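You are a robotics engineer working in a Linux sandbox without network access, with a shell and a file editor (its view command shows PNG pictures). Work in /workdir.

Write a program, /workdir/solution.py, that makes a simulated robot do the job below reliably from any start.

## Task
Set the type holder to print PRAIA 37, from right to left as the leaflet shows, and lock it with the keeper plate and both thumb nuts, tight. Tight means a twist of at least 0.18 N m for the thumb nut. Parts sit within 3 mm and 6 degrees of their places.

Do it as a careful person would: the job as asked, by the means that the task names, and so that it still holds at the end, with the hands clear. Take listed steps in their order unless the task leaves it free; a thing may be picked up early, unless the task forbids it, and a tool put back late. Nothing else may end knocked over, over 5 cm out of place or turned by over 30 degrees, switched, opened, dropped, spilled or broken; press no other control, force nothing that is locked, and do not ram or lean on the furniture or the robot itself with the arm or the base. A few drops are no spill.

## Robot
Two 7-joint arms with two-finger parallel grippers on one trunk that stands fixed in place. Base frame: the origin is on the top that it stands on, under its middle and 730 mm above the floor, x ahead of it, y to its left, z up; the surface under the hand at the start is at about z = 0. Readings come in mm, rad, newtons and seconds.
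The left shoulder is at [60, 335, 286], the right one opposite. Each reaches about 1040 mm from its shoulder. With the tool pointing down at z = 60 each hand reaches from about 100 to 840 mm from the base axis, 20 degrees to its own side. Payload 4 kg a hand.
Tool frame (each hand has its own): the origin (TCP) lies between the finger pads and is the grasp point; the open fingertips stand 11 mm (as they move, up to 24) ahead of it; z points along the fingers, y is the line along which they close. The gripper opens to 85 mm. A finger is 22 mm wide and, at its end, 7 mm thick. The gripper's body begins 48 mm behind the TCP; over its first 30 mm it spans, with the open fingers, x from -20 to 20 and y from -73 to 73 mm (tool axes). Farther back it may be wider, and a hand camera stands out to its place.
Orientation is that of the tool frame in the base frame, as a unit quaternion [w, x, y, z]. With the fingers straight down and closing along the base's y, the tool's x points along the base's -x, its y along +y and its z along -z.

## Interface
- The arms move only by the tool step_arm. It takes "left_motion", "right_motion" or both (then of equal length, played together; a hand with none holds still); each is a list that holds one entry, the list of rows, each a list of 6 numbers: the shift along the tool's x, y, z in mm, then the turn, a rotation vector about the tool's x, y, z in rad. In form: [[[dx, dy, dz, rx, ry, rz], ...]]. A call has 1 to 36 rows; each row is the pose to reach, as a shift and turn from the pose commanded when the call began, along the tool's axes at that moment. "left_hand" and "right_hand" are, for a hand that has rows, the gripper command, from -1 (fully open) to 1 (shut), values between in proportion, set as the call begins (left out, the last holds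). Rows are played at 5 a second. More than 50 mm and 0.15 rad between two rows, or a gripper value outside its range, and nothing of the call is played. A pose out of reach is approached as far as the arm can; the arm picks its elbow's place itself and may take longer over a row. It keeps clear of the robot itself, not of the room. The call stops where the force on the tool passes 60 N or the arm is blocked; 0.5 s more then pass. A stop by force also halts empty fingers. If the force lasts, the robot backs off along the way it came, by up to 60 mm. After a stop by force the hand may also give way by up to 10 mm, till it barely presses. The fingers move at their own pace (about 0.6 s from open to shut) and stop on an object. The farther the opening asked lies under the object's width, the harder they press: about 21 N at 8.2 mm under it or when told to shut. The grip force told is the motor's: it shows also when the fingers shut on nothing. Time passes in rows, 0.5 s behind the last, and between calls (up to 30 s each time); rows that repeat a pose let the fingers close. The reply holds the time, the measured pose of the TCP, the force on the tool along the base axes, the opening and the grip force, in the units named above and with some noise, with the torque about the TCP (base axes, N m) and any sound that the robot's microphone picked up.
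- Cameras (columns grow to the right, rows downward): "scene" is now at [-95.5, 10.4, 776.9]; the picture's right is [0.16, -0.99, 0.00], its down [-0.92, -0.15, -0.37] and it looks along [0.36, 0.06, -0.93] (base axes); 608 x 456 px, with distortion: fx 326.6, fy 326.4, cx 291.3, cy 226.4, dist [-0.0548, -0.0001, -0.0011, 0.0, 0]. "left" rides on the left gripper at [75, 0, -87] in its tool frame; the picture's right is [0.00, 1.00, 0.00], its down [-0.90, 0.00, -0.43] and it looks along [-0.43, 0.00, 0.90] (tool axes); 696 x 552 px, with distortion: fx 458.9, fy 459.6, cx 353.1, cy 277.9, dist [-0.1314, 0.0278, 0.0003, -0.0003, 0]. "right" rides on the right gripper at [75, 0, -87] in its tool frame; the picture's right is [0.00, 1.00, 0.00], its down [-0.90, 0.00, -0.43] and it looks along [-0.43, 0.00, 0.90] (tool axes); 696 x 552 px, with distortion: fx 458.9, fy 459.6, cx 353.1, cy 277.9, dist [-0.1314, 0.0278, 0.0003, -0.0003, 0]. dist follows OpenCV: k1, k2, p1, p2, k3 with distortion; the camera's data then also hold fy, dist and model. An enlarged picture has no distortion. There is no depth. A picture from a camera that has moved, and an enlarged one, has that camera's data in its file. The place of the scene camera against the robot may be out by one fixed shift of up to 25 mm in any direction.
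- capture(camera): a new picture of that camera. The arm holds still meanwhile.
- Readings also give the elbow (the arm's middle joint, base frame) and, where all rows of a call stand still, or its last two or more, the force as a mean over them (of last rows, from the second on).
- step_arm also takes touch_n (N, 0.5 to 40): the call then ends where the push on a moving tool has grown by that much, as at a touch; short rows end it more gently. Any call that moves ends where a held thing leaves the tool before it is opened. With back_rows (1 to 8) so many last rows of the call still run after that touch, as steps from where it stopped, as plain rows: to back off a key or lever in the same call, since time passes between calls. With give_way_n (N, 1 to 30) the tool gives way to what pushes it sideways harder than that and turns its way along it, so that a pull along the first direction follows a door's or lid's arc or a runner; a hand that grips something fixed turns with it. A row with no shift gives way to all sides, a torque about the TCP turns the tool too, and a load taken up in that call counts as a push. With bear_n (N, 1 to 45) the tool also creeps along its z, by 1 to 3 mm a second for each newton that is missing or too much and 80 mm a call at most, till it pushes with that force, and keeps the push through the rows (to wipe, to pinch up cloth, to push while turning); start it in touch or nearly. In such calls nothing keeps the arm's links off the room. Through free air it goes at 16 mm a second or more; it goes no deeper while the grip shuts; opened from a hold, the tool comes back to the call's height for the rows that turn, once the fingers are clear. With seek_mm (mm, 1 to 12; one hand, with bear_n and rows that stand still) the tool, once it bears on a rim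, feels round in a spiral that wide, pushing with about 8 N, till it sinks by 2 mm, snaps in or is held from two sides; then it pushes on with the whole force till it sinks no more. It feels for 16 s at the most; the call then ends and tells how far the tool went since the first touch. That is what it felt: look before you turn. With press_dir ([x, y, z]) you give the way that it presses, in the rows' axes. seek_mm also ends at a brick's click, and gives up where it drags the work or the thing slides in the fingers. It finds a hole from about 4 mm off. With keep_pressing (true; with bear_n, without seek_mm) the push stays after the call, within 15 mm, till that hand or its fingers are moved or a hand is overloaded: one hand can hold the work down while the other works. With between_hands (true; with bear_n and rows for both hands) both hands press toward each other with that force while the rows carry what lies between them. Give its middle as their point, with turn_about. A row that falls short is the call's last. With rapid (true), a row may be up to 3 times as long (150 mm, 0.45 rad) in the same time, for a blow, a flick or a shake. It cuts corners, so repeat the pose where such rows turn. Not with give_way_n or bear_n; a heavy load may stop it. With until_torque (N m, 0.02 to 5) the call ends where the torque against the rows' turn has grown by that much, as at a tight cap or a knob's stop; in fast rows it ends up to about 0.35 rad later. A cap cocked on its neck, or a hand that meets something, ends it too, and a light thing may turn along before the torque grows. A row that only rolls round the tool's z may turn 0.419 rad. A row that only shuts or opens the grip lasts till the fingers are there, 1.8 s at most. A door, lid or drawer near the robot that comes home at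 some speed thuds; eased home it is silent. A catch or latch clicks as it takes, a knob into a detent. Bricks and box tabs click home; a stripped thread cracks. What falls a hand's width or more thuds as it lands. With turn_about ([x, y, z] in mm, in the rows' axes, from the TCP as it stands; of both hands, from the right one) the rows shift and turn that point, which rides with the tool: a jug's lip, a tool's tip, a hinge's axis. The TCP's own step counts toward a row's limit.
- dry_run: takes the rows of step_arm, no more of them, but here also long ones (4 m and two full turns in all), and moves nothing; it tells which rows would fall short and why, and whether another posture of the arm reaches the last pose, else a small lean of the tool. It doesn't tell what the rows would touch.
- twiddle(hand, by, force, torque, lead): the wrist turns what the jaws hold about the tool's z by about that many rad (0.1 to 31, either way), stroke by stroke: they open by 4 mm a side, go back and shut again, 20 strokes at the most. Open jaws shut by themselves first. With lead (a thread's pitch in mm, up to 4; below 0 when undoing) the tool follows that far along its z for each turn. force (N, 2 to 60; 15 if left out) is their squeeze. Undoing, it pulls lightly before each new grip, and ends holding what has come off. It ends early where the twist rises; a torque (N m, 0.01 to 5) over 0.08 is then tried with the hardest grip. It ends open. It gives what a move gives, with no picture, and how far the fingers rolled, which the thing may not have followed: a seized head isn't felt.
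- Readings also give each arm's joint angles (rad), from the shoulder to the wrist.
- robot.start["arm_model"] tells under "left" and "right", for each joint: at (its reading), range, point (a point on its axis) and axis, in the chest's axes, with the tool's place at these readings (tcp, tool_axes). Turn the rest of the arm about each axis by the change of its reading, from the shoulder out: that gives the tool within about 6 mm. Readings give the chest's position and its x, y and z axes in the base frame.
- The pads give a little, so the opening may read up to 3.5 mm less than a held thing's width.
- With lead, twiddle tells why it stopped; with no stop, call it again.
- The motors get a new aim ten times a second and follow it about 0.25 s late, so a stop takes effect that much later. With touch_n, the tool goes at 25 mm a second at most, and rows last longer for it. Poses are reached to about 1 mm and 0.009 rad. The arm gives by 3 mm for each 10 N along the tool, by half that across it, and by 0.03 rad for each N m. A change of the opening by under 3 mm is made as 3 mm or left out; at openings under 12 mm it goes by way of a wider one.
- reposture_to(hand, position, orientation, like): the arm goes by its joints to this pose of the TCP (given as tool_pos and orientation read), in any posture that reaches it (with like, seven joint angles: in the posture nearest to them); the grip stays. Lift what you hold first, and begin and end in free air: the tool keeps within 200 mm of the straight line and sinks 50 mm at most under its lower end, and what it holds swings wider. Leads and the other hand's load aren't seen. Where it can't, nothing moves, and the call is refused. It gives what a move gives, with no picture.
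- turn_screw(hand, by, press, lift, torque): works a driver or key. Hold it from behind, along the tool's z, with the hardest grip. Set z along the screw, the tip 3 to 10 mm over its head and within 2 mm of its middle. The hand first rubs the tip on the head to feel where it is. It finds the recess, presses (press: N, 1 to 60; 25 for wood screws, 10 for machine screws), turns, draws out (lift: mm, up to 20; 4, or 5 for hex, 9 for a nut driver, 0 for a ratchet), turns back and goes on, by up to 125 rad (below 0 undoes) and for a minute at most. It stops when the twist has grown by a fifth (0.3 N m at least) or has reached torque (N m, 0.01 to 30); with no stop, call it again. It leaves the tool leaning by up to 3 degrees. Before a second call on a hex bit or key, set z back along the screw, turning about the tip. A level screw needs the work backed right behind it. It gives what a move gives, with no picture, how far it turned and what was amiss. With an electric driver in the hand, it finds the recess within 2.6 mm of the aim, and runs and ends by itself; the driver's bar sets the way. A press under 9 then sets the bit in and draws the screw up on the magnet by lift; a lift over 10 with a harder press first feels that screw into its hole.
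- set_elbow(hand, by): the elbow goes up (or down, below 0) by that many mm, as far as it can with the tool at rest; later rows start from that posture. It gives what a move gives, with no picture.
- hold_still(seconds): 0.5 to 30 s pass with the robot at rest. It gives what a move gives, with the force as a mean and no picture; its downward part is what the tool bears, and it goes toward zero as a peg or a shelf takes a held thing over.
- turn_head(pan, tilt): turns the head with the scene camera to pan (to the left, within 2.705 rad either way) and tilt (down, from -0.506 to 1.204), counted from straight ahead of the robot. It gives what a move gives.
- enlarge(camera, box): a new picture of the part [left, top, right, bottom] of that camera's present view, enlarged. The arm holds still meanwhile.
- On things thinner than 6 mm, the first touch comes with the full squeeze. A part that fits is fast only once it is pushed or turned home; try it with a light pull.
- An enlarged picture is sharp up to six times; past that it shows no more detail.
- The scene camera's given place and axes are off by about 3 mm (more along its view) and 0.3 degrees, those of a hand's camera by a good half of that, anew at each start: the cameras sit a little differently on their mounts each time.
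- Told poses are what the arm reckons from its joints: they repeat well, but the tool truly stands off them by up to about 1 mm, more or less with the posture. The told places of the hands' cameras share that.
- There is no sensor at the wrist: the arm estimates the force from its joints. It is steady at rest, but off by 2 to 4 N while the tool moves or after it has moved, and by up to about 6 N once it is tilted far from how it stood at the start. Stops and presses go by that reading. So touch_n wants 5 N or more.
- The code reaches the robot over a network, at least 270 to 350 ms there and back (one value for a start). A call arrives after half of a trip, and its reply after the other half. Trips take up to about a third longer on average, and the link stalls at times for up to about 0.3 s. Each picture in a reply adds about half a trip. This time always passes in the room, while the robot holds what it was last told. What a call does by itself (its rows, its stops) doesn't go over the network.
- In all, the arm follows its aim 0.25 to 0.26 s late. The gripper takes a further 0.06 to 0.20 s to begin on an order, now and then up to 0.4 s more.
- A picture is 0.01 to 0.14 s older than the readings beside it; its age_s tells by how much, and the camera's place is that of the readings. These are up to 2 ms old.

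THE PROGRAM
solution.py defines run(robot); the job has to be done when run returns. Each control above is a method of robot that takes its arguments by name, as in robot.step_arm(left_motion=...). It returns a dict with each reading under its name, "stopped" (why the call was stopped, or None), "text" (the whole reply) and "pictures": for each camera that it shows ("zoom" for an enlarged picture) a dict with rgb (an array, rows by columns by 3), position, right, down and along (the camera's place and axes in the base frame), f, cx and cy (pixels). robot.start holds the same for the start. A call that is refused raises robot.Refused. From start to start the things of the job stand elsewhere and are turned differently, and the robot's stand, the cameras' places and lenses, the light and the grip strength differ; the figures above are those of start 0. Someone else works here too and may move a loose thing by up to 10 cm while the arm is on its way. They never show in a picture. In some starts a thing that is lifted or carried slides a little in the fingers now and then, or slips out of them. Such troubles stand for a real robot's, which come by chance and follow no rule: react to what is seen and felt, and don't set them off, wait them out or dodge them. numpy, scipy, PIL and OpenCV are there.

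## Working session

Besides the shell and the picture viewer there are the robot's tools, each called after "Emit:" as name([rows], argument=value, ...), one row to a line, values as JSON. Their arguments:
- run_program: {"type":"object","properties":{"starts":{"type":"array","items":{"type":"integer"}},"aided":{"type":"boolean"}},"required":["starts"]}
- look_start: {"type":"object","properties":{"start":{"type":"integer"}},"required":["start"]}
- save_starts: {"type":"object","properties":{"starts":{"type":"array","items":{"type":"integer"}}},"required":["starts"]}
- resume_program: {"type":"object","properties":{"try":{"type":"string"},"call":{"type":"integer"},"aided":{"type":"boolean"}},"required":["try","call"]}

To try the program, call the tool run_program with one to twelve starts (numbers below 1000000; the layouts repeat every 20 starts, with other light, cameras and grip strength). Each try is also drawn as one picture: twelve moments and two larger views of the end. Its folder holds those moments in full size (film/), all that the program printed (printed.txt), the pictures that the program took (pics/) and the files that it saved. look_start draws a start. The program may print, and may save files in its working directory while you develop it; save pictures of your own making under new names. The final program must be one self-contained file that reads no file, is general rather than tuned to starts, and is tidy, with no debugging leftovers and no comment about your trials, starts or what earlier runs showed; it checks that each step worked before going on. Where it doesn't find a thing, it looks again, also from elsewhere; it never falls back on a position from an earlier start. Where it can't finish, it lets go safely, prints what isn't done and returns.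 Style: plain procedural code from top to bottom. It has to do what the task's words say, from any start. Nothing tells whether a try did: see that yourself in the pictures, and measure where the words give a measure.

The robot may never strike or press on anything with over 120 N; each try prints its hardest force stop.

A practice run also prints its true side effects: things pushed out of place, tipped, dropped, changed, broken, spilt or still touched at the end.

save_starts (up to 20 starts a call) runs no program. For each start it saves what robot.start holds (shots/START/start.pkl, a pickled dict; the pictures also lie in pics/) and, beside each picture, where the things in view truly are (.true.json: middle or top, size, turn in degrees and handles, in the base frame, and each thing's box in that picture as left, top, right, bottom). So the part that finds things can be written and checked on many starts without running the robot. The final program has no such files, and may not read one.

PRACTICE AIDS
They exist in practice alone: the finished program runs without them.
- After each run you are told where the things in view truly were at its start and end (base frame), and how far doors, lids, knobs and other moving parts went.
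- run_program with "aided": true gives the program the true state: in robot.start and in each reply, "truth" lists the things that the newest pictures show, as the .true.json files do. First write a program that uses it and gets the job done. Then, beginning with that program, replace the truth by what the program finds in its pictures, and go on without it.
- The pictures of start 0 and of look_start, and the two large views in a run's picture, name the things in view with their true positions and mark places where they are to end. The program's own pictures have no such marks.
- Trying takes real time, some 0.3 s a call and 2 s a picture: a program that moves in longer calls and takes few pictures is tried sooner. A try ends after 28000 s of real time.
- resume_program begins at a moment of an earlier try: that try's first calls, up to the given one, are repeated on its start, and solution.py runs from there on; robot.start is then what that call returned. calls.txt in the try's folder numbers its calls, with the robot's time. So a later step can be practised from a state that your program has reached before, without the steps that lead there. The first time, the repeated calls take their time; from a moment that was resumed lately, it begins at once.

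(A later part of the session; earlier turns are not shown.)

```bash
cd /workdir && ls dev dev/src runs && wc -l dev/src/*.py && cat dev/build.sh && cat dev/src/1_parts.py dev/src/dbg.py
```

```text
dev:
a.png
b.png
base.py
build.sh
bundle.py
col.py
edge.py
m0.png
m1.png
m2.png
m3.png
m4.png
map_0.png
mont.py
ortho.py
scale.py
src
t1.py
t2.py
t3.py
tab.py
vt.py

dev/src:
1_parts.py
2_vision.py
3_motion.py
4_survey.py
5_grasp.py
6_job.py
dbg.py

runs:
002_start1
003_start0
004_start0
005_start0
006_start0
  154 dev/src/1_parts.py
  296 dev/src/2_vision.py
  155 dev/src/3_motion.py
  198 dev/src/4_survey.py
  206 dev/src/5_grasp.py
  169 dev/src/6_job.py
   17 dev/src/dbg.py
 1195 total
cd /workdir/dev
if [ "$1" = final ]; then cat src/[1-9]*.py | grep -v '#DBG' > ../solution.py; else cat src/[1-9]*.py src/dbg.py $1 > ../solution.py; fi
python3 -c "import runpy;runpy.run_path('/workdir/solution.py')"
"""Set the type holder to PRAIA 37 and lock it with the keeper plate and both thumb nuts.

The head camera maps the table. The hand cameras, calibrated on the holder, measure each part
before it is gripped, again in the fingers and once more in its place.
Lengths are in mm and angles in rad; poses are 4 x 4 matrices in the base frame.
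"""
from functools import cache
from itertools import product

import cv2
import numpy as np
from numpy.linalg import inv, norm
from scipy.optimize import least_squares
from scipy.spatial import cKDTree
from scipy.spatial.transform import Rotation

# ---------------------------------------------------------------------------------------------
# The parts. Each has its origin under its middle. The holder's x runs to the right as seen from
# its front and its y toward the handle; a slug's y points to the top of its mirrored glyph.
# ---------------------------------------------------------------------------------------------

POCKETS = (("PRAIA", -20.95, 60.65), ("37", -60.65, -29.45))  # text, left end, right end
HOLDER_X, HOLDER_Y, HOLDER_TOP = 105.0, 34.0, 22.0
POCKET_Y, POCKET_FLOOR = 13.35, 14.0
STUD_X, STUD_TOP, PITCH = 84.0, 46.0, 1.0
PLATE_X, PLATE_Y, PLATE_TOP = 99.0, 21.0, 8.0
WINDOW_X, WINDOW_Y = 61.4, 10.55
NUT_RADIUS, NUT_LOBE, NUT_COLLAR, NUT_TOP = 13.4, 0.6, 4.0, 16.0
FOOT_Y, FOOT_TOP, BODY_Y, FACE_TOP, GLYPH_TOP = 13.0, 7.9, 10.0, 24.4, 25.6
BEVEL_WIDTH, BEVEL_HEIGHT, STROKE = 0.8, 1.2, 2.62
WIDTHS = {"P": 15.0, "R": 16.5, "A": 18.0, "I": 12.0, "3": 15.8, "7": 14.2, "4": 17.0, "L": 13.5}
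GLYPHS = {
    "P": [[(4.9, -7.25), (4.9, 7.25), (-1.96, 7.25), (-4.9, 5.36), (-4.9, 1.16), (-1.96, -0.73),
           (4.9, -0.73)]],
    "R": [[(5.65, -7.25), (5.65, 7.25), (-1.7, 7.25), (-4.75, 5.36), (-4.75, 1.74), (-1.7, 0),
           (5.65, 0)], [(0, 0), (-5.65, -7.25)]],
    "A": [[(-6.4, -7.25), (0, 7.25), (6.4, -7.25)], [(-4.4, -2.9), (4.4, -2.9)]],
    "I": [[(-3.4, 7.25), (3.4, 7.25)], [(0, 7.25), (0, -7.25)], [(-3.4, -7.25), (3.4, -7.25)]],
    "3": [[(5.3, 5.5), (2.65, 7.25), (-2.12, 7.25), (-4.77, 5.22), (-4.77, 2.32), (-2.12, 0.44),
           (1.6, 0.44)],
          [(-2.12, 0.44), (-5.3, -1.74), (-5.3, -5.22), (-2.33, -7.25), (2.65, -7.25), (5.3, -5.5)]],
    "7": [[(4.5, 7.25), (-4.5, 7.25), (1.8, -7.25)]],
    "4": [[(-2.9, -7.25), (-2.9, 7.25), (5.9, -2.9), (-5.9, -2.9)]],
    "L": [[(4.15, 7.25), (4.15, -7.25), (-4.15, -7.25)]],
}
LEAFLET_SLOPE = 1.4  # the leaflets stand behind the work and lean back
TWIST = 0.3  # N m; the job asks for at least 0.18

# ---------------------------------------------------------------------------------------------
# The robot
# ---------------------------------------------------------------------------------------------

SIDES = {"left": 1, "right": -1}
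SHOULDER = np.array([60.0, 330.0, 286.0])
UPPER_ARM, FOREARM, TOOL_LENGTH = 421.0, 314.0, 310.0
WRIST_REACH = (252.0, 715.0)  # from the shoulder
ROLL_OFFSET, ROLL_LIMIT, WRIST_BEND = 0.5, 2.7, 1.85
TRAVEL_ROOM = 16.0
UP = np.array([0.0, 0.0, 1.0])
ANY = np.zeros(3)
DOWN = np.diag([1.0, -1.0, -1.0, 1.0])


# ---------------------------------------------------------------------------------------------
# Geometry
# ---------------------------------------------------------------------------------------------

def rigid(position, rotvec):
    pose = np.eye(4)
    pose[:3, :3] = cv2.Rodrigues(np.array(rotvec, float))[0]
    pose[:3, 3] = position
    return pose


def frame(x=0.0, y=0.0, z=0.0, yaw=0.0):
    return rigid((x, y, z), (0, 0, yaw))


def rotvec_of(pose):
    return Rotation.from_matrix(pose[:3, :3]).as_rotvec()


def yaw_of(pose):
    return np.arctan2(pose[1, 0], pose[0, 0])


def tilt_of(pose):
    return np.arccos(np.clip(pose[2, 2], -1, 1))


def levelled(pose):
    return frame(*pose[:3, 3], yaw_of(pose))


def wrap(angle, period=2 * np.pi):
    return (angle + period / 2) % period - period / 2


def apply(pose, points):
    return np.asarray(points, float) @ pose[:3, :3].T + pose[:3, 3]


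def apart(a, b):
    return norm(a[:2, 3] - b[:2, 3])


def fill(boxes, step):
    """Points that fill the boxes, each given by its low and high corner."""
    grids = [np.meshgrid(*(np.linspace(a, b, int(np.ceil(abs(b - a) / step)) + 1)
                           for a, b in zip(low, high))) for low, high in boxes]
    return np.vstack([np.stack(grid, -1).reshape(-1, 3) for grid in grids])


def boxes_of(name):
    """Boxes that enclose a part."""
    if name == "holder":
        return [((-HOLDER_X, -HOLDER_Y, 0), (HOLDER_X, HOLDER_Y, HOLDER_TOP)),
                ((-9, HOLDER_Y, 0), (9, 125, 21)),
                *(((x - 3, -3, HOLDER_TOP), (x + 3, 3, STUD_TOP)) for x in (-STUD_X, STUD_X))]
    if name == "plate":
        return [((-PLATE_X, -PLATE_Y, 0), (PLATE_X, PLATE_Y, PLATE_TOP))]
    if name == "nut":
        return [((-x, -y, 0), (x, y, NUT_TOP)) for x, y in ((13.5, 5), (10, 10), (5, 13.5))]
    x = WIDTHS[name] / 2
    return [((-x, -BODY_Y, 0), (x, BODY_Y, GLYPH_TOP)), ((-x, -FOOT_Y, 0), (x, FOOT_Y, FOOT_TOP))]


@cache
def points_of(name):
    return fill(boxes_of(name), 4.0)


def fingertip(opening):
    """How far the fingertips stand ahead of the TCP."""
    return np.sqrt(57.15 ** 2 - (opening / 2 - 5) ** 2) - 32.5


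def finger_boxes(opening):
    """Boxes in the tool frame that enclose the fingers, from the tips to the knuckles."""
    y, tip = opening / 2, fingertip(opening)
    boxes = [((-11, y, tip - 14), (11, y + 8, tip)), ((-12, y, tip - 36), (12, y + 15, tip - 14)),
             ((-18, y, tip - 56), (18, y + 30, tip - 36))]
    return boxes + [((a[0], -b[1], a[2]), (b[0], -a[1], b[2])) for a, b in boxes]


@cache
def hand_points(opening):
    """Points in the tool frame over the fingers, the gripper's body, the camera and the wrist."""
    body = [((-20, -66, -78), (20, 66, -40)), ((-38, -42, -145), (38, 42, -78)),
            ((55, -22, -115), (98, 22, -78)), ((-46, -46, -330), (46, 46, -145)),
            ((46, -48, -190), (80, 48, -140))]
    return np.vstack([fill(finger_boxes(opening), 8.0), fill(body, 30.0)])


def show(T):
    r=np.degrees(rotvec_of(inv(frame(yaw=yaw_of(T)))@T))
    return f"[{T[0,3]:.2f} {T[1,3]:.2f} {T[2,3]:.2f} | {r[0]:.1f} {r[1]:.1f} {np.degrees(yaw_of(T)):.2f}]"
def log(*a):
    print(*a)
USUAL=('text','clock','pictures','truth','head pan, tilt','chest position','chest axes','stopped')
def log_move(w,hand,rows,options,reply):
    extra={k:v for k,v in reply.items() if k not in USUAL and not k.startswith(('left_','right_')) and 'joints allow' not in k}
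    err=(tool_pose(w,hand)-rows[-1])[:3,3]
    print(f"      > t{reply['clock']} {hand[0]} n{len(rows)} {list(options.values())} at {reply[hand+'_tool_pos']} err {err.round(1).tolist()} F {reply[hand+'_wrist_force']} o {reply[hand+'_opening']} j7 {reply[hand+'_joint angles'][6]}", ('STOP '+reply['stopped']) if reply['stopped'] else '', extra or '')
def log_map(w,pic):
    im=np.zeros((900,1500,3),np.uint8)
    P=np.vstack([w['clutter']]+[apply(t['pose'],points_of(t['name'])) for t in w['things']])
    for p in w['table']: cv2.circle(im,(int(750-p[1]),int(800-p[0])),1,(0,90,0),-1)
    for p in P[np.argsort(P[:,2])]: cv2.circle(im,(int(750-p[1]),int(800-p[0])),3,(255-min(255,int(p[2]*2)),120,min(255,int(p[2]*1.5))),-1)
    for t in w['things']: cv2.putText(im,t['name'],(int(765-t['pose'][1,3]),int(800-t['pose'][0,3])),0,0.7,(255,255,255),2)
    cv2.imwrite(f"map_{int(w['now']['clock'])}.png",im)
```

```bash
cd /workdir && cat dev/src/2_vision.py
```

```text
# ---------------------------------------------------------------------------------------------
# Edge models. A row holds a point on an edge, the edge's direction, the normals of two faces that
# must be turned to the camera, and whether the picture is known to get brighter past the first.
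# ---------------------------------------------------------------------------------------------

def edge(a, b, face, other=ANY, contrast=0, count=10, trim=0.08):
    along = np.linspace(trim, 1 - trim, count)[:, None]
    rest = np.r_[(b - a) / norm(b - a), face, other, contrast]
    return np.c_[a + (b - a) * along, np.tile(rest, (count, 1))]


def ring(centre, radius, contrast, count, lobe=0.0):
    t = np.arange(count) * 2 * np.pi / count + np.array([[0], [1e-4]])
    r = radius + lobe * np.cos(10 * t)
    here, ahead = np.stack([r * np.cos(t), r * np.sin(t), 0 * t], -1) + centre
    tangent = (ahead - here) / norm(ahead - here, axis=1)[:, None]
    return np.c_[here, tangent, np.tile(np.r_[UP, ANY, contrast], (count, 1))]


def sides(x0, x1, y, z):
    """Start, end and outward normal of each side of a level rectangle."""
    corners = np.array([[x0, -y, z], [x1, -y, z], [x1, y, z], [x0, y, z]], float)
    return [(a, b, np.cross(b - a, UP) / norm(b - a))
            for a, b in zip(corners, np.roll(corners, -1, 0))]


def strokes(name):
    return [(np.r_[a, 0.0], np.r_[b, 0.0]) for line in GLYPHS[name] for a, b in zip(line, line[1:])]


def glyph_distance(name, points):
    """How far points lie outside the glyph, seen from above."""
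    flat = points * [1, 1, 0]
    nearest = [a + np.clip((flat - a) @ (b - a) / norm(b - a) ** 2, 0, 1)[:, None] * (b - a)
               for a, b in strokes(name)]
    return norm(flat - nearest, axis=2).min(0) - STROKE / 2


@cache
def glyph_edges(name):
    rows = []
    for a, b in strokes(name) + [stroke[::-1] for stroke in strokes(name)]:
        out = np.cross(b - a, UP) / norm(b - a)
        for z, wall in ((GLYPH_TOP, -out), (FACE_TOP, out)):
            offset = out * STROKE / 2 + UP * z
            rows.append(edge(a + offset, b + offset, UP, wall, 1, int(1.3 * norm(b - a)) + 2))
    rows = np.vstack(rows)
    return rows[glyph_distance(name, rows[:, :3] + 0.5 * np.cross(rows[:, 3:6], UP)) > 0.49]


@cache
def edges_of(name):
    if name == "holder":
        rows = [edge(a, b, UP, count=50) for a, b, _ in sides(-HOLDER_X, HOLDER_X, HOLDER_Y, HOLDER_TOP)]
        rows += [edge(a, b, UP, -out, 1, 16) for _, left, right in POCKETS
                 for a, b, out in sides(left, right, POCKET_Y, HOLDER_TOP)]
        rows += [ring((x, 0, STUD_TOP), 2.0, 0, 10) for x in (-STUD_X, STUD_X)]
    elif name == "plate":
        rows = [edge(a, b, UP, count=int(norm(b - a) / 5) + 12, trim=6 / norm(b - a))
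                for a, b, _ in sides(-PLATE_X, PLATE_X, PLATE_Y, PLATE_TOP)]
        rows += [edge(a, b, UP, count=24) for a, b, _ in sides(-WINDOW_X, WINDOW_X, WINDOW_Y, PLATE_TOP)]
        rows += [ring((x, 0, PLATE_TOP), 3.42, 1, 20) for x in (-STUD_X, STUD_X)]
    elif name == "nut":
        rows = [ring((0, 0, NUT_TOP), 3.35, 1, 40), ring((0, 0, NUT_TOP), NUT_RADIUS, 0, 120, NUT_LOBE)]
    else:
        x, shoulder = WIDTHS[name] / 2, FACE_TOP - BEVEL_HEIGHT
        rows = [glyph_edges(name)]
        rows += [edge(a, b, UP, out + 0.2 * UP) for a, b, out
                 in sides(BEVEL_WIDTH - x, x - BEVEL_WIDTH, BODY_Y - BEVEL_WIDTH, FACE_TOP)]
        for a, b, out in sides(-x, x, BODY_Y, shoulder):
            drop = UP * (shoulder - FOOT_TOP)
            rows += [edge(a, b, UP, out + 0.3 * UP), edge(a - drop, a, out, count=8),
                     edge(b - drop, b, out, np.cross(out, UP), count=8)]
        for a, b, out in sides(-x, x, FOOT_Y, 0):
            rows.append(edge(a + UP * BEVEL_HEIGHT, b + UP * BEVEL_HEIGHT, out, count=16))
            if abs(out[1]) > 0.5:
                rows.append(edge(a + UP * FOOT_TOP, b + UP * FOOT_TOP, UP))
    return np.vstack(rows)


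# ---------------------------------------------------------------------------------------------
# Pictures
# ---------------------------------------------------------------------------------------------

def picture(w, camera, raw):
    """A picture with its camera's corrected pose and, for a hand camera, the tool's pose."""
    axes = np.c_[raw["right"], raw["down"], raw["along"]]
    told = rigid(raw["position"], rotvec_of(axes))
    pic = {"camera": camera, "told": told, "pose": told @ w["correction"][camera],
           "rgb": cv2.GaussianBlur(np.asarray(raw["rgb"], np.float32), (0, 0), 0.8),
           "f": np.array([raw["f"], raw.get("fy", raw["f"])]), "c": np.array([raw["cx"], raw["cy"]]),
           "dist": raw.get("dist", np.zeros(5)), "covers": []}
    if camera in SIDES:
        w["mounts"][camera].append(inv(tool_pose(w, camera)) @ told)
        mount = np.mean(w["mounts"][camera], 0)
        pic["tool"] = told @ inv(rigid(mount[:3, 3], rotvec_of(mount)))
        boxes = finger_boxes(w["now"][camera + "_opening"]) + [((-20, -75, -140), (20, 75, -32))]
        pic["covers"] = [(pic["tool"], box) for box in boxes]
    return pic


def capture(w, camera):
    return picture(w, camera, w["robot"].capture(camera=camera)["pictures"][camera])


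def enlarge(w, pic, point, radius):
    """An enlarged picture of what lies within radius of a point, from where pic was taken."""
    size = np.array(pic["rgb"].shape[1::-1])
    half = np.clip(radius * pic["f"][0] / norm(point - pic["pose"][:3, 3]) / size[1], 0.08, 0.45) * size
    middle = np.clip(project(pic, [point])[0], half, size - half)
    box = [int(v) for v in np.r_[middle - half, middle + half]]
    return picture(w, pic["camera"], w["robot"].enlarge(camera=pic["camera"], box=box)["pictures"]["zoom"])


def project(pic, points):
    local = apply(inv(pic["pose"]), points)
    x, y = np.clip(local[:, :2] / np.maximum(local[:, 2:], 1.0), -1.5, 1.5).T
    k1, k2, p1, p2, k3 = pic["dist"]
    r2 = x * x + y * y
    gain = 1 + r2 * (k1 + r2 * (k2 + r2 * k3))
    return np.c_[x * gain + 2 * p1 * x * y + p2 * (r2 + 2 * x * x),
                 y * gain + 2 * p2 * x * y + p1 * (r2 + 2 * y * y)] * pic["f"] + pic["c"]


def in_view(pic, points, margin=4):
    pixels = project(pic, points)
    return ((pixels > margin) & (pixels < np.array(pic["rgb"].shape[1::-1]) - margin)).all(1)


def sample(image, pixels):
    return cv2.remap(image, pixels.astype(np.float32), None, cv2.INTER_LINEAR,
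                     borderMode=cv2.BORDER_REPLICATE)


def plane_grid(half_x, half_y, cell):
    x, y = np.meshgrid(*(np.arange(-int(h / cell), int(h / cell) + 1) * cell for h in (half_x, half_y)))
    return np.stack([x, y, 0 * x], -1)


def rectify(pic, plane, half, cell):
    """The picture laid out on the xy plane of a pose: columns along its x, rows along its y."""
    grid = plane_grid(half, half, cell)
    blur = 0.4 * cell * pic["f"][0] / norm(plane[:3, 3] - pic["pose"][:3, 3])
    pixels = project(pic, apply(plane, grid.reshape(-1, 3))).reshape(*grid.shape[:2], 2)
    return sample(cv2.GaussianBlur(pic["rgb"], (0, 0), blur), pixels)


def tones(rgb):
    """Brightness, redness and yellowness, on a log scale so that the light only shifts them."""
    r, g, b = np.moveaxis(np.log(rgb + 8), -1, 0)
    return np.stack([(r + g) / 2, r - g, (r + g) / 2 - b], -1)


def table_tone(pic):
    """The tones of the table, which is the greenest of the large bright areas in view."""
    values = tones(pic["rgb"][::4, ::4]).reshape(-1, 3)
    values = values[values[:, 0] > np.percentile(values[:, 0], 80) - 0.6]
    return np.median(values[values[:, 1] < np.percentile(values[:, 1], 8) + 0.04], 0)


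# ---------------------------------------------------------------------------------------------
# Finding a part: a template search in the plane of its top, then a fit of its edges
# ---------------------------------------------------------------------------------------------

def search_plan(name):
    """Height of the plane that is searched, its cell size and the turns that are tried."""
    height, cell, period, step = {"holder": (HOLDER_TOP - 2, 2.5, 360, 3), "plate": (PLATE_TOP, 2.0, 180, 2),
                                  "nut": (NUT_TOP, 0.5, 36, 4)}.get(name, (FACE_TOP + 0.6, 0.4, 360, 5))
    return height, cell, np.radians(np.arange(-period / 2, period / 2, step))


@cache
def template(name):
    half = {"holder": (115, 130), "plate": (107, 29), "nut": (17, 17)}.get(name) or (WIDTHS[name] / 2, 9.7)
    grid = plane_grid(*half, search_plan(name)[1])
    x, y = np.abs(grid[..., 0]), grid[..., 1]
    if name == "holder":
        handle = (x < 9) & (y > 50) & (y < 125)
        layers = [(x < HOLDER_X) & (abs(y) < HOLDER_Y) | handle, 2.0 * handle]
    elif name == "plate":
        solid = (x < PLATE_X) & (abs(y) < PLATE_Y) & ((x > WINDOW_X) | (abs(y) > WINDOW_Y))
        layers = [solid & (np.hypot(x - STUD_X, y) > 3.4)]
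    elif name == "nut":
        r = np.hypot(x, y)
        layers = [1.0 * (r > NUT_RADIUS + NUT_LOBE * np.cos(10 * np.arctan2(y, x))) + 1.5 * (r > 3.35)]
    else:
        layers = [np.clip(glyph_distance(name, grid.reshape(-1, 3)).reshape(x.shape) * 2.5 + 0.2, 0, 1)]
    return cv2.GaussianBlur(np.dstack(layers).astype(np.float32), (0, 0), 0.7)


def layers_for(name, pic, view):
    """What in a rectified view is compared with the part's template."""
    if name not in ("holder", "plate"):
        return np.log(view[..., 0] + 20)
    bright, red, yellow = np.moveaxis(tones(view) - table_tone(pic), -1, 0)
    foreign = np.clip((red - 0.02) / 0.05, 0, 1)
    if name == "holder":
        return np.dstack([foreign, 2 * np.clip((red - 0.4) / 0.3, 0, 1)])
    return foreign * np.clip((bright + 0.45) / 0.3, 0, 1) * np.clip((0.2 - yellow) / 0.15, 0, 1)


def search(pic, names, guess, radius, turns=None):
    """The best template match near the guess for each name, as (score, name, pose), best first."""
    height, cell, all_turns = search_plan(names[0])
    margin = int(radius / cell)
    half = radius * 1.42 + max(norm(template(name).shape[:2]) for name in names) * cell / 2 + 2 * cell
    view = layers_for(names[0], pic, rectify(pic, guess @ frame(z=height), half, cell))
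    view = (view + np.random.default_rng(0).normal(0, 0.02, view.shape)).astype(np.float32)
    mid = view.shape[0] // 2
    best = {name: (-1.0, name, guess) for name in names}
    for turn in all_turns if turns is None else turns:
        turned = cv2.warpAffine(view, cv2.getRotationMatrix2D((mid, mid), np.degrees(turn), 1), view.shape[:2])
        for name in names:
            rows, cols = np.array(template(name).shape[:2]) // 2 + margin
            window = turned[mid - rows:mid + rows + 1, mid - cols:mid + cols + 1]
            _, score, _, at = cv2.minMaxLoc(cv2.matchTemplate(window, template(name), cv2.TM_CCOEFF_NORMED))
            if score > best[name][0]:
                best[name] = score, name, guess @ frame(yaw=turn) @ frame(*(np.array(at) - margin) * cell)
    return sorted(best.values(), key=lambda found: -found[0])


def behind(points, eye, box, grow):
    """Which points a box hides from the eye."""
    rays = eye - points + 1e-9
    a, b = (np.array(box[0]) - grow - points) / rays, (np.array(box[1]) + grow - points) / rays
    return np.maximum(np.minimum(a, b).max(1), 0) < np.minimum(np.maximum(a, b).min(1), 1)


def visible_edges(pic, name, rows, pose, covers):
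    eye = apply(inv(pose), pic["pose"][:3, 3])
    rays = (eye - rows[:, :3]) / norm(eye - rows[:, :3], axis=1)[:, None]
    keep = ((rays * rows[:, 6:9]).sum(1) > 0.03) & ((rays * rows[:, 9:12]).sum(1) >= 0)
    keep &= in_view(pic, apply(pose, rows[:, :3]))
    if name in GLYPHS:
        low, high = boxes_of(name)[0]
        keep &= ~behind(rows[:, :3], eye, (low, (*high[:2], FACE_TOP - BEVEL_HEIGHT)), -0.1)
    for place, box in pic["covers"] + list(covers):
        local = inv(place) @ pose
        keep &= ~behind(apply(local, rows[:, :3]), apply(local, eye), box, 0.3)
    return rows[keep]


def edge_offsets(pic, pixels, normals, contrast, reach):
    """How far along its normal the strongest edge lies from each pixel, and how strong it is."""
    steps = np.arange(-np.ceil(reach) - 1, np.ceil(reach) + 1.1, 0.5)
    lines = pixels[:, None] + normals[:, None] * steps[:, None]
    profile = sum(sample(pic["rgb"], lines + normals[:, None, ::-1] * [s, -s]) for s in (-1.5, 0, 1.5)) / 3
    slope = profile[:, 2:] - profile[:, :-2]
    size = np.where(contrast[:, None], 1.5 * np.maximum(slope[..., 0], 0), norm(slope, axis=2))
    before, here, after, steps = size[:, :-2], size[:, 1:-1], size[:, 2:], steps[2:-2]
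    peaks = np.where((here >= before) & (here > after), here, 0)
    at = np.arange(len(pixels)), np.argmax(np.sqrt(peaks) * np.exp(-0.5 * (steps / reach) ** 2), 1)
    between = (before[at] - after[at]) / (before[at] - 2 * here[at] + after[at] - 1e-6)
    return steps[at[1]] + 0.25 * np.clip(between, -1, 1), peaks[at]


def fit_edges(pic, name, guess, spread, reach, covers=()):
    """Fit a part's edges to a picture; gives the pose and the share of the edges that was found.

    spread is how far the guess may be out in x, y, z and about them; reach how far edges are sought.
    """
    pivot = guess @ frame(z=search_plan(name)[0])

    def moved(change):
        return pivot @ rigid(change[:3], change[3:]) @ inv(pivot) @ guess

    scale = pic["f"][0] / norm(pivot[:3, 3] - pic["pose"][:3, 3])
    prior, change = np.diag(1 / np.square(spread)), np.zeros(6)
    for turn, pixel_reach in enumerate(np.geomspace(max(reach * scale, 2.5), 2.0, 12)):
        pose = moved(change)
        rows = glyph_edges(name) if name in GLYPHS and turn < 5 else edges_of(name)
        rows = visible_edges(pic, name, rows, pose, covers)
        if len(rows) < 25:
            return guess, 0.0
        pixels = project(pic, apply(pose, rows[:, :3]))
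        tangents = project(pic, apply(pose, rows[:, :3] + 0.01 * rows[:, 3:6])) - pixels
        normals = tangents[:, ::-1] * [-1, 1] / (norm(tangents, axis=1)[:, None] + 1e-12)
        offsets, strength = edge_offsets(pic, pixels, normals, rows[:, 12], pixel_reach)
        weights = np.minimum(strength / 10, 1) ** 2 / (1 + (offsets / (0.45 * pixel_reach)) ** 2) ** 2
        weights *= (2 / pixel_reach) ** 3
        slopes = np.array([((project(pic, apply(moved(change + step), rows[:, :3])) - pixels) * normals).sum(1)
                           for step in 1e-5 * np.eye(6)]) / 1e-5
        change += np.linalg.solve((slopes * weights) @ slopes.T + prior,
                                  slopes @ (weights * offsets) - prior @ change)
    return moved(change), np.mean((abs(offsets) < 0.8) & (strength > 3))


def measure(pic, name, guess, radius, spread, turns=None, covers=()):
    """The pose of a part that lies within radius of the guess, or None where it isn't there."""
    rivals = tuple(GLYPHS) if name in GLYPHS and turns is None else (name,)
    score, found, pose = search(pic, rivals, guess, radius, turns)[0]
    pose, share = fit_edges(pic, found, pose, spread, 2 * search_plan(name)[1], covers)
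    log(f"   measure {name}: {found} score {score:.2f} share {share:.2f} {show(pose)} from guess {show(inv(guess) @ pose)}")  #DBG
    return pose if found == name and score > 0.5 and share > 0.55 else None
```

```bash
cd /workdir && cat dev/src/3_motion.py dev/src/4_survey.py
```

```text
# ---------------------------------------------------------------------------------------------
# Moving the arms
# ---------------------------------------------------------------------------------------------

def tool_pose(w, hand):
    turn = Rotation.from_quat(np.roll(w["now"][hand + "_orientation"], -1))
    return rigid(w["now"][hand + "_tool_pos"], turn.as_rotvec())


def between(a, b, share):
    change = inv(a) @ b
    return a @ rigid(share * change[:3, 3], share * rotvec_of(change))


def rows_to(w, hand, poses):
    changes = [inv(w["aim"][hand]) @ pose for pose in poses]
    return {hand + "_motion": [[np.r_[change[:3, 3], rotvec_of(change)].tolist() for change in changes]]}


def play(w, hand, poses, opening=None, **options):
    """Play poses as rows; true if they were played to the end."""
    if opening is not None:
        options[hand + "_hand"] = float(1 - opening / 42.5)
    for rows in np.array_split(np.array(poses), -(-len(poses) // 36)):
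        reply = w["robot"].step_arm(**rows_to(w, hand, rows), **options)
        w["now"].update(reply)
        log_move(w, hand, rows, options, reply)  #DBG
        if reply["stopped"] or norm(tool_pose(w, hand)[:3, 3] - rows[-1][:3, 3]) > 15:
            w["aim"][hand] = tool_pose(w, hand)
            return False
        w["aim"][hand] = rows[-1]
    return True


def move(w, hand, waypoints, pace=40.0, opening=None, free=True, **options):
    """Go through waypoints at up to pace mm a row, easing in and out.

    After a move in free air the measured pose corrects the record of the commanded one.
    """
    path = [w["aim"][hand], *waypoints]
    changes = [inv(a) @ b for a, b in zip(path, path[1:])]
    marks = np.cumsum([0] + [max(norm(c[:3, 3]) / pace, norm(rotvec_of(c)) / 0.14, 1e-6) for c in changes])
    count = int(np.ceil(marks[-1] + min(marks[-1], 2)))
    speeds = np.minimum(np.minimum(np.arange(1, count + 1), np.arange(count, 0, -1)), 3)
    places = np.interp(np.cumsum(speeds) / speeds.sum() * marks[-1], marks, np.arange(len(path)))
    legs = np.minimum(places.astype(int), len(changes) - 1)
    poses = [between(path[leg], path[leg + 1], place - leg) for leg, place in zip(legs, places)]
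    arrived = play(w, hand, poses, opening, **options)
    if arrived and free:
        w["aim"][hand] = between(w["aim"][hand], tool_pose(w, hand), 0.5)
    return arrived


def set_jaws(w, hand, opening):
    play(w, hand, [w["aim"][hand]] * 2, opening)


def rise(w, hand, height):
    move(w, hand, [frame(z=height) @ w["aim"][hand]], pace=15)


def polar(hand, tool):
    """A tool pose as bearing and distance of the wrist from the shoulder, height, roll and lean."""
    wrist = tool[:3, 3] - TOOL_LENGTH * tool[:3, 2] - SHOULDER * [1, SIDES[hand], 1]
    bearing = np.arctan2(wrist[1], wrist[0])
    heading = np.arctan2(tool[1, 0] + tool[0, 1], tool[0, 0] - tool[1, 1])
    lean = rotvec_of(tool @ inv(frame(yaw=heading) @ DOWN))
    roll = wrap(SIDES[hand] * (bearing - heading) - ROLL_OFFSET)
    return np.array([bearing, norm(wrist[:2]), tool[2, 3], roll, lean[0], lean[1]])


def from_polar(hand, values):
    bearing, distance, height, roll, *lean = values
    tool = rigid(ANY, (*lean, 0)) @ frame(yaw=bearing - SIDES[hand] * (roll + ROLL_OFFSET)) @ DOWN
    wrist = SHOULDER[:2] * [1, SIDES[hand]] + distance * np.array([np.cos(bearing), np.sin(bearing)])
    tool[:3, 3] = *(wrist + TOOL_LENGTH * tool[:2, 2]), height
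    return tool


def strain(hand, tool):
    """How awkward a pose is for an arm: about 0 at ease, 1 near a limit, infinite out of reach."""
    bearing, distance, height, roll, _, _ = polar(hand, tool)
    lift = height - TOOL_LENGTH * tool[2, 2] - SHOULDER[2]
    span = np.hypot(distance, lift)
    if not (WRIST_REACH[0] < distance and span < WRIST_REACH[1] and abs(roll) < ROLL_LIMIT and abs(bearing) < 1.7):
        return np.inf
    dip = np.arccos((span ** 2 + FOREARM ** 2 - UPPER_ARM ** 2) / (2 * span * FOREARM)) - np.arctan2(lift, distance)
    forearm = [np.cos(dip) * np.cos(bearing), np.cos(dip) * np.sin(bearing), -np.sin(dip)]
    if tool[:3, 2] @ forearm < np.cos(WRIST_BEND):
        return np.inf
    stretch = (2 * span - sum(WRIST_REACH)) / np.ptp(WRIST_REACH)
    return (roll / ROLL_LIMIT) ** 6 + stretch ** 8 + (bearing / 1.6) ** 10


def obstacles(w, but=None):
    """A search tree of points in everything that stands on the table."""
    things = [apply(t["pose"], points_of(t["name"])) for t in w["things"] if t is not but and t["state"] != "held"]
    return cKDTree(np.vstack(things + [w["clutter"]]))


def clearance(tree, points, enough):
    return min(tree.query(points, distance_upper_bound=enough)[0].min(), enough)


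def route(w, hand, target):
    """Waypoints round the shoulder to the target, as low as they stay well clear of things."""
    start, end = polar(hand, w["aim"][hand]), polar(hand, target)
    joint = w["now"][hand + "_joint angles"][6]
    start[3] = joint + wrap(start[3] - joint)
    load = [apply(t["in_hand"], fill(boxes_of(t["name"]), 12.0)) for t in w["things"] if t["state"] == "held"]
    body = np.vstack([hand_points(round(w["now"][hand + "_opening"], -1)), *load])
    tree, options = obstacles(w), []
    for lift, timing in product((0, 20, 45, 80, 130, 190), (1, 3, 1 / 3)):
        waypoints = []
        for share in np.linspace(0, 1, 25):
            roll_share = share ** timing if timing >= 1 else 1 - (1 - share) ** (1 / timing)
            values = start + (end - start) * [share, share, share, roll_share, share, share]
            values[2] = max(values[2], min(start[2], end[2]) + lift)
            waypoints.append(from_polar(hand, values))
        points = np.vstack([apply(pose, body) for pose in waypoints])
        room = min(clearance(tree, points, TRAVEL_ROOM), points[:, 2].min())
        options.append((room - 0.02 * lift, waypoints + [target]))
        if room >= TRAVEL_ROOM:
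            break
    return max(options, key=lambda option: option[0])[1]


def can_reach(w, hand, waypoints):
    reply = w["robot"].dry_run(**rows_to(w, hand, waypoints))
    if "would fall short" in reply["text"]: log("   dry run:", reply["text"])  #DBG
    return "would fall short" not in reply["text"]


def park(w, hand):
    """Swing an arm out to its side, clear of the other arm and of the head camera's view."""
    if hand in w["working"]:
        target = from_polar(hand, (SIDES[hand] * 1.5, 310, 260, 0, 0, 0))
        if not move(w, hand, route(w, hand, target), 48):
            rise(w, hand, 60)
            move(w, hand, route(w, hand, target), 48)
        w["working"].discard(hand)


def take_turn(w, hand):
    for other in w["working"] - {hand}:
        park(w, other)
    w["working"].add(hand)


def travel(w, hand, target, opening=None):
    take_turn(w, hand)
    loaded = any(thing["state"] == "held" for thing in w["things"])
    return move(w, hand, route(w, hand, target), 26 if loaded else 45, opening)


# ---------------------------------------------------------------------------------------------
# Mapping the table and calibrating the cameras
# ---------------------------------------------------------------------------------------------

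FROM_AFAR = (6, 6, 1.5, 0.004, 0.004, 0.1)
STANDING = (3, 3, 0.7, 0.004, 0.004, 0.1)
UNCALIBRATED = (8, 8, 15, 0.008, 0.008, 0.1)
IN_FINGERS = (1.5, 1.5, 1.5, 0.06, 0.06, 0.06)


def outline(mask, pic, points):
    cv2.fillConvexPoly(mask, cv2.convexHull(np.round(project(pic, points)).astype(np.int32)), 1)


def disc(radius):
    return cv2.getStructuringElement(cv2.MORPH_ELLIPSE, (2 * radius + 1,) * 2)


def regions(mask, smallest):
    """The connected parts of a mask that have at least so many cells, largest first."""
    _, labels, stats, _ = cv2.connectedComponentsWithStats(mask.astype(np.uint8))
    return [labels == k for k in 1 + np.argsort(-stats[1:, 4]) if stats[k, 4] >= smallest]


def convex(mask):
    hull = cv2.convexHull(cv2.findNonZero(mask.astype(np.uint8)))
    return cv2.fillConvexPoly(np.zeros(mask.shape, np.uint8), hull, 1) > 0


def bare_table(pic):
    bright, red, yellow = np.moveaxis(tones(pic["rgb"]) - table_tone(pic), -1, 0)
    return (abs(red + 0.02) < 0.075) & (abs(yellow) < 0.25) & (bright > -0.7)


def robot_points():
    """The robot's fixed parts: the camera post with its foot and the two arm bases."""
    angles = np.linspace(0, 2 * np.pi, 32, endpoint=False)
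    columns = [(0, 0, 60, 12), (0, 0, 34, 400)] + [(SHOULDER[0], s * SHOULDER[1], 50, 340) for s in (1, -1)]
    return np.array([(x + r * np.cos(a), y + r * np.sin(a), z)
                     for x, y, r, top in columns for a in angles for z in np.arange(top, 0, -10)])


def map_clutter(w, pic):
    """Points round everything else on the table, as high as its outline in the picture allows."""
    known = np.zeros(pic["rgb"].shape[:2], np.uint8)
    for thing in w["things"]:
        for box in boxes_of(thing["name"]):
            outline(known, pic, apply(thing["pose"], fill([box], 500)))
    ball = fill([((-1, -1, -1), (1, 1, 1))], 0.7)
    ball *= 68 / norm(ball, axis=1)[:, None]
    links = [(ANY, 200 * UP)]
    for hand, side in SIDES.items():
        joints = [SHOULDER * [1, side, 0], SHOULDER * [1, side, 1], SHOULDER * [1, side, 1] + [0, 40 * side, 210]]
        links += [(joints[0], joints[1]), (joints[1], joints[2])]
    for a, b in links:
        outline(known, pic, np.vstack([a + ball, b + ball]))
    table = bare_table(pic)
    other = convex(regions(table, 1)[0]) & ~table & (cv2.dilate(known, disc(3)) == 0)
    other = cv2.morphologyEx(other.astype(np.uint8), cv2.MORPH_OPEN, disc(4))
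    paper = other & (tones(pic["rgb"])[..., 0] > table_tone(pic)[0] - 0.15)

    cell = 8.0
    grid = plane_grid(360, 760, cell) + [400, 0, 0]

    def seen(mask, z):
        pixels = project(pic, grid.reshape(-1, 3) + z * UP).reshape(*grid.shape[:2], 2)
        return sample(mask.astype(np.float32), pixels) > 0.5

    tallest = np.zeros(grid.shape[:2])
    for region in regions(seen(other, 0), 1):
        tallest[region] = min(2 * cell * cv2.distanceTransform(region.astype(np.uint8), cv2.DIST_L2, 3).max(), 170)
    for leaflet in map(convex, regions(seen(paper, 0), 400)):
        tallest[leaflet] = LEAFLET_SLOPE * cell * np.cumsum(leaflet, 1)[leaflet]
    points, standing = [robot_points()], tallest > 0
    for z in np.arange(0, 280, cell):
        standing &= seen(~table, z) & (tallest >= z)
        rim = standing & (cv2.erode(standing.astype(np.uint8), disc(2)) == 0) | standing & (tallest < z + cell)
        points.append(grid[rim] + z * UP)
    w["clutter"] = np.vstack(points)
    w["table"] = grid[seen(table, 0)]


def small_spots(w, pic):
    """Places on the table that look like a slug or like a nut."""
    cell, half, plane = 2.0, 620, frame(280, 0, 12)
    grid = apply(plane, plane_grid(half, half, cell))
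    pixels = project(pic, grid.reshape(-1, 3)).reshape(*grid.shape[:2], 2)
    bright, red, yellow = np.moveaxis(tones(sample(pic["rgb"], pixels)) - table_tone(pic), -1, 0)
    off_table = sample(regions(bare_table(pic), 1)[0].astype(np.float32), pixels) < 0.5
    near_table = cv2.distanceTransform(off_table.astype(np.uint8), cv2.DIST_L2, 3) * cell < 24
    on_holder = (abs(apply(inv(w["holder"]["pose"]), grid)[..., :2]) < [HOLDER_X + 8, HOLDER_Y + 8]).all(-1)
    nearby = (grid[..., 0] > -20) & (grid[..., 0] < 720)
    brass = (yellow > 0.3) & (red < 0.55 * yellow + 0.1)
    dark = (bright < -0.55) & (yellow < 0.25) & ~on_holder
    spots = []
    for names, mask, allowed in ((tuple(GLYPHS), brass, near_table | on_holder), (("nut",), dark, near_table)):
        mask = mask.astype(np.float32)
        peaks = (cv2.GaussianBlur(mask, (0, 0), 7 / cell) - cv2.GaussianBlur(mask, (0, 0), 22 / cell)) * allowed * nearby
        while peaks.max() > 0.3:
            row, column = np.unravel_index(peaks.argmax(), peaks.shape)
            spots.append((names, grid[row, column]))
            cv2.circle(peaks, (int(column), int(row)), int(20 / cell), 0, -1)
    return spots


def shift_holder(w, pose):
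    """Record where the holder stands; what is set in it goes along."""
    change = frame(*pose[:2, 3], 0, yaw_of(pose)) @ inv(w["holder"]["pose"])
    for thing in w["things"]:
        if thing["state"] == "set":
            thing["pose"] = change @ thing["pose"]


def correct_head_camera(w, change):
    told = w["head_view"]["told"]
    w["correction"]["scene"] = inv(told) @ change @ told @ w["correction"]["scene"]
    w["head_view"]["pose"] = told @ w["correction"]["scene"]


def survey(w):
    """With both arms aside, find the holder, the loose parts and the clutter; true if that worked."""
    for hand in SIDES:
        park(w, hand)
    wide = w["head_view"] = capture(w, "scene")
    guess = search(wide, ("holder",), frame(320), 330)[0][2]
    pose = measure(enlarge(w, wide, guess[:3, 3], 150), "holder", guess, 15, UNCALIBRATED)
    if pose is None:
        return False
    correct_head_camera(w, frame(z=-pose[2, 3]))
    shift_holder(w, pose)
    w["things"] = [thing for thing in w["things"] if thing["state"] == "set"]
    if not any(thing["name"] == "plate" for thing in w["things"]):
        pose = measure(wide, "plate", frame(280), 420, FROM_AFAR)
        if pose is not None:
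            w["things"].append({"name": "plate", "pose": frame(*pose[:2, 3], 0, yaw_of(pose)), "state": "loose"})
    close_ups = []
    for names, spot in small_spots(w, wide):
        if not any(in_view(pic, [spot], 50)[0] for pic in close_ups):
            close_ups.append(enlarge(w, wide, spot, 105))
        pic = min(close_ups, key=lambda p: abs(project(p, [spot]) / p["rgb"].shape[1::-1] - 0.5).max())
        score, name, pose = search(pic, names, frame(*spot[:2]), 12)[0]
        pose, share = fit_edges(pic, name, pose, FROM_AFAR, 1.0)
        log(f"   spot {spot[:2].round()} {name} score {score:.2f} share {share:.2f} {show(pose)}")  #DBG
        if score > 0.7 and share > 0.5 and all(apart(pose, thing["pose"]) > 10 for thing in w["things"]):
            w["things"].append({"name": name, "pose": frame(*pose[:2, 3], 0, yaw_of(pose)), "state": "loose"})
    map_clutter(w, wide)
    log_map(w, wide)  #DBG
    return True


def overlook(hand, place, height, roll, back):
    """A tool pose from which the hand camera looks down on a place."""
    values = polar(hand, frame(*place[:2, 3], height) @ DOWN)
    values[3] = roll
    return from_polar(hand, values) @ frame(x=-back)


def set_covers(w, but=None):
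    """The boxes of the parts in the holder, which hide some of its edges."""
    return [(t["pose"], box) for t in w["things"] if t["state"] == "set" and t is not but and t is not w["holder"]
            for box in boxes_of(t["name"])]


def calibrate(w, hand):
    """Find how a hand camera truly sits on its mount, from three views of the holder."""
    views = []
    for height, roll, back in ((170, 1.7, 45), (115, -0.2, 20), (125, -2.1, 20)):
        if not travel(w, hand, overlook(hand, w["holder"]["pose"], height, roll, back), 85):
            return False
        pic = capture(w, hand)
        pose = measure(pic, "holder", w["holder"]["pose"], 45, UNCALIBRATED, covers=set_covers(w))
        if pose is None:
            return False
        views.append((pic["told"], inv(pic["pose"]) @ pose))
    corners = fill([((-70, -70, 20), (70, 70, 20))], 500)

    def misfit(v):
        wanted = apply(frame(v[6], v[7], 0, v[8]), corners)
        errors = [apply(told @ rigid(v[:3], v[3:6]) @ seen, corners) - wanted for told, seen in views]
        return np.r_[np.ravel(errors), 0.1 * v[:3], 80 * v[3:6]]

    fit = least_squares(misfit, np.r_[np.zeros(6), pose[:2, 3], yaw_of(pose)])
    log(f"   calibrated {hand}: {fit.x.round(4).tolist()} worst {abs(fit.fun[:-6]).max():.2f}")  #DBG
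    if abs(fit.fun).max() > 1.5:
        return False
    holder = frame(*fit.x[6:8], 0, fit.x[8])
    if not w["calibrated"]:
        change = frame(*(holder - w["holder"]["pose"])[:2, 3])
        correct_head_camera(w, change)
        for thing in w["things"]:
            thing["pose"] = change @ thing["pose"]
        map_clutter(w, w["head_view"])
    shift_holder(w, holder)
    w["correction"][hand] = rigid(fit.x[:3], fit.x[3:6])
    w["calibrated"].add(hand)
    return True
```

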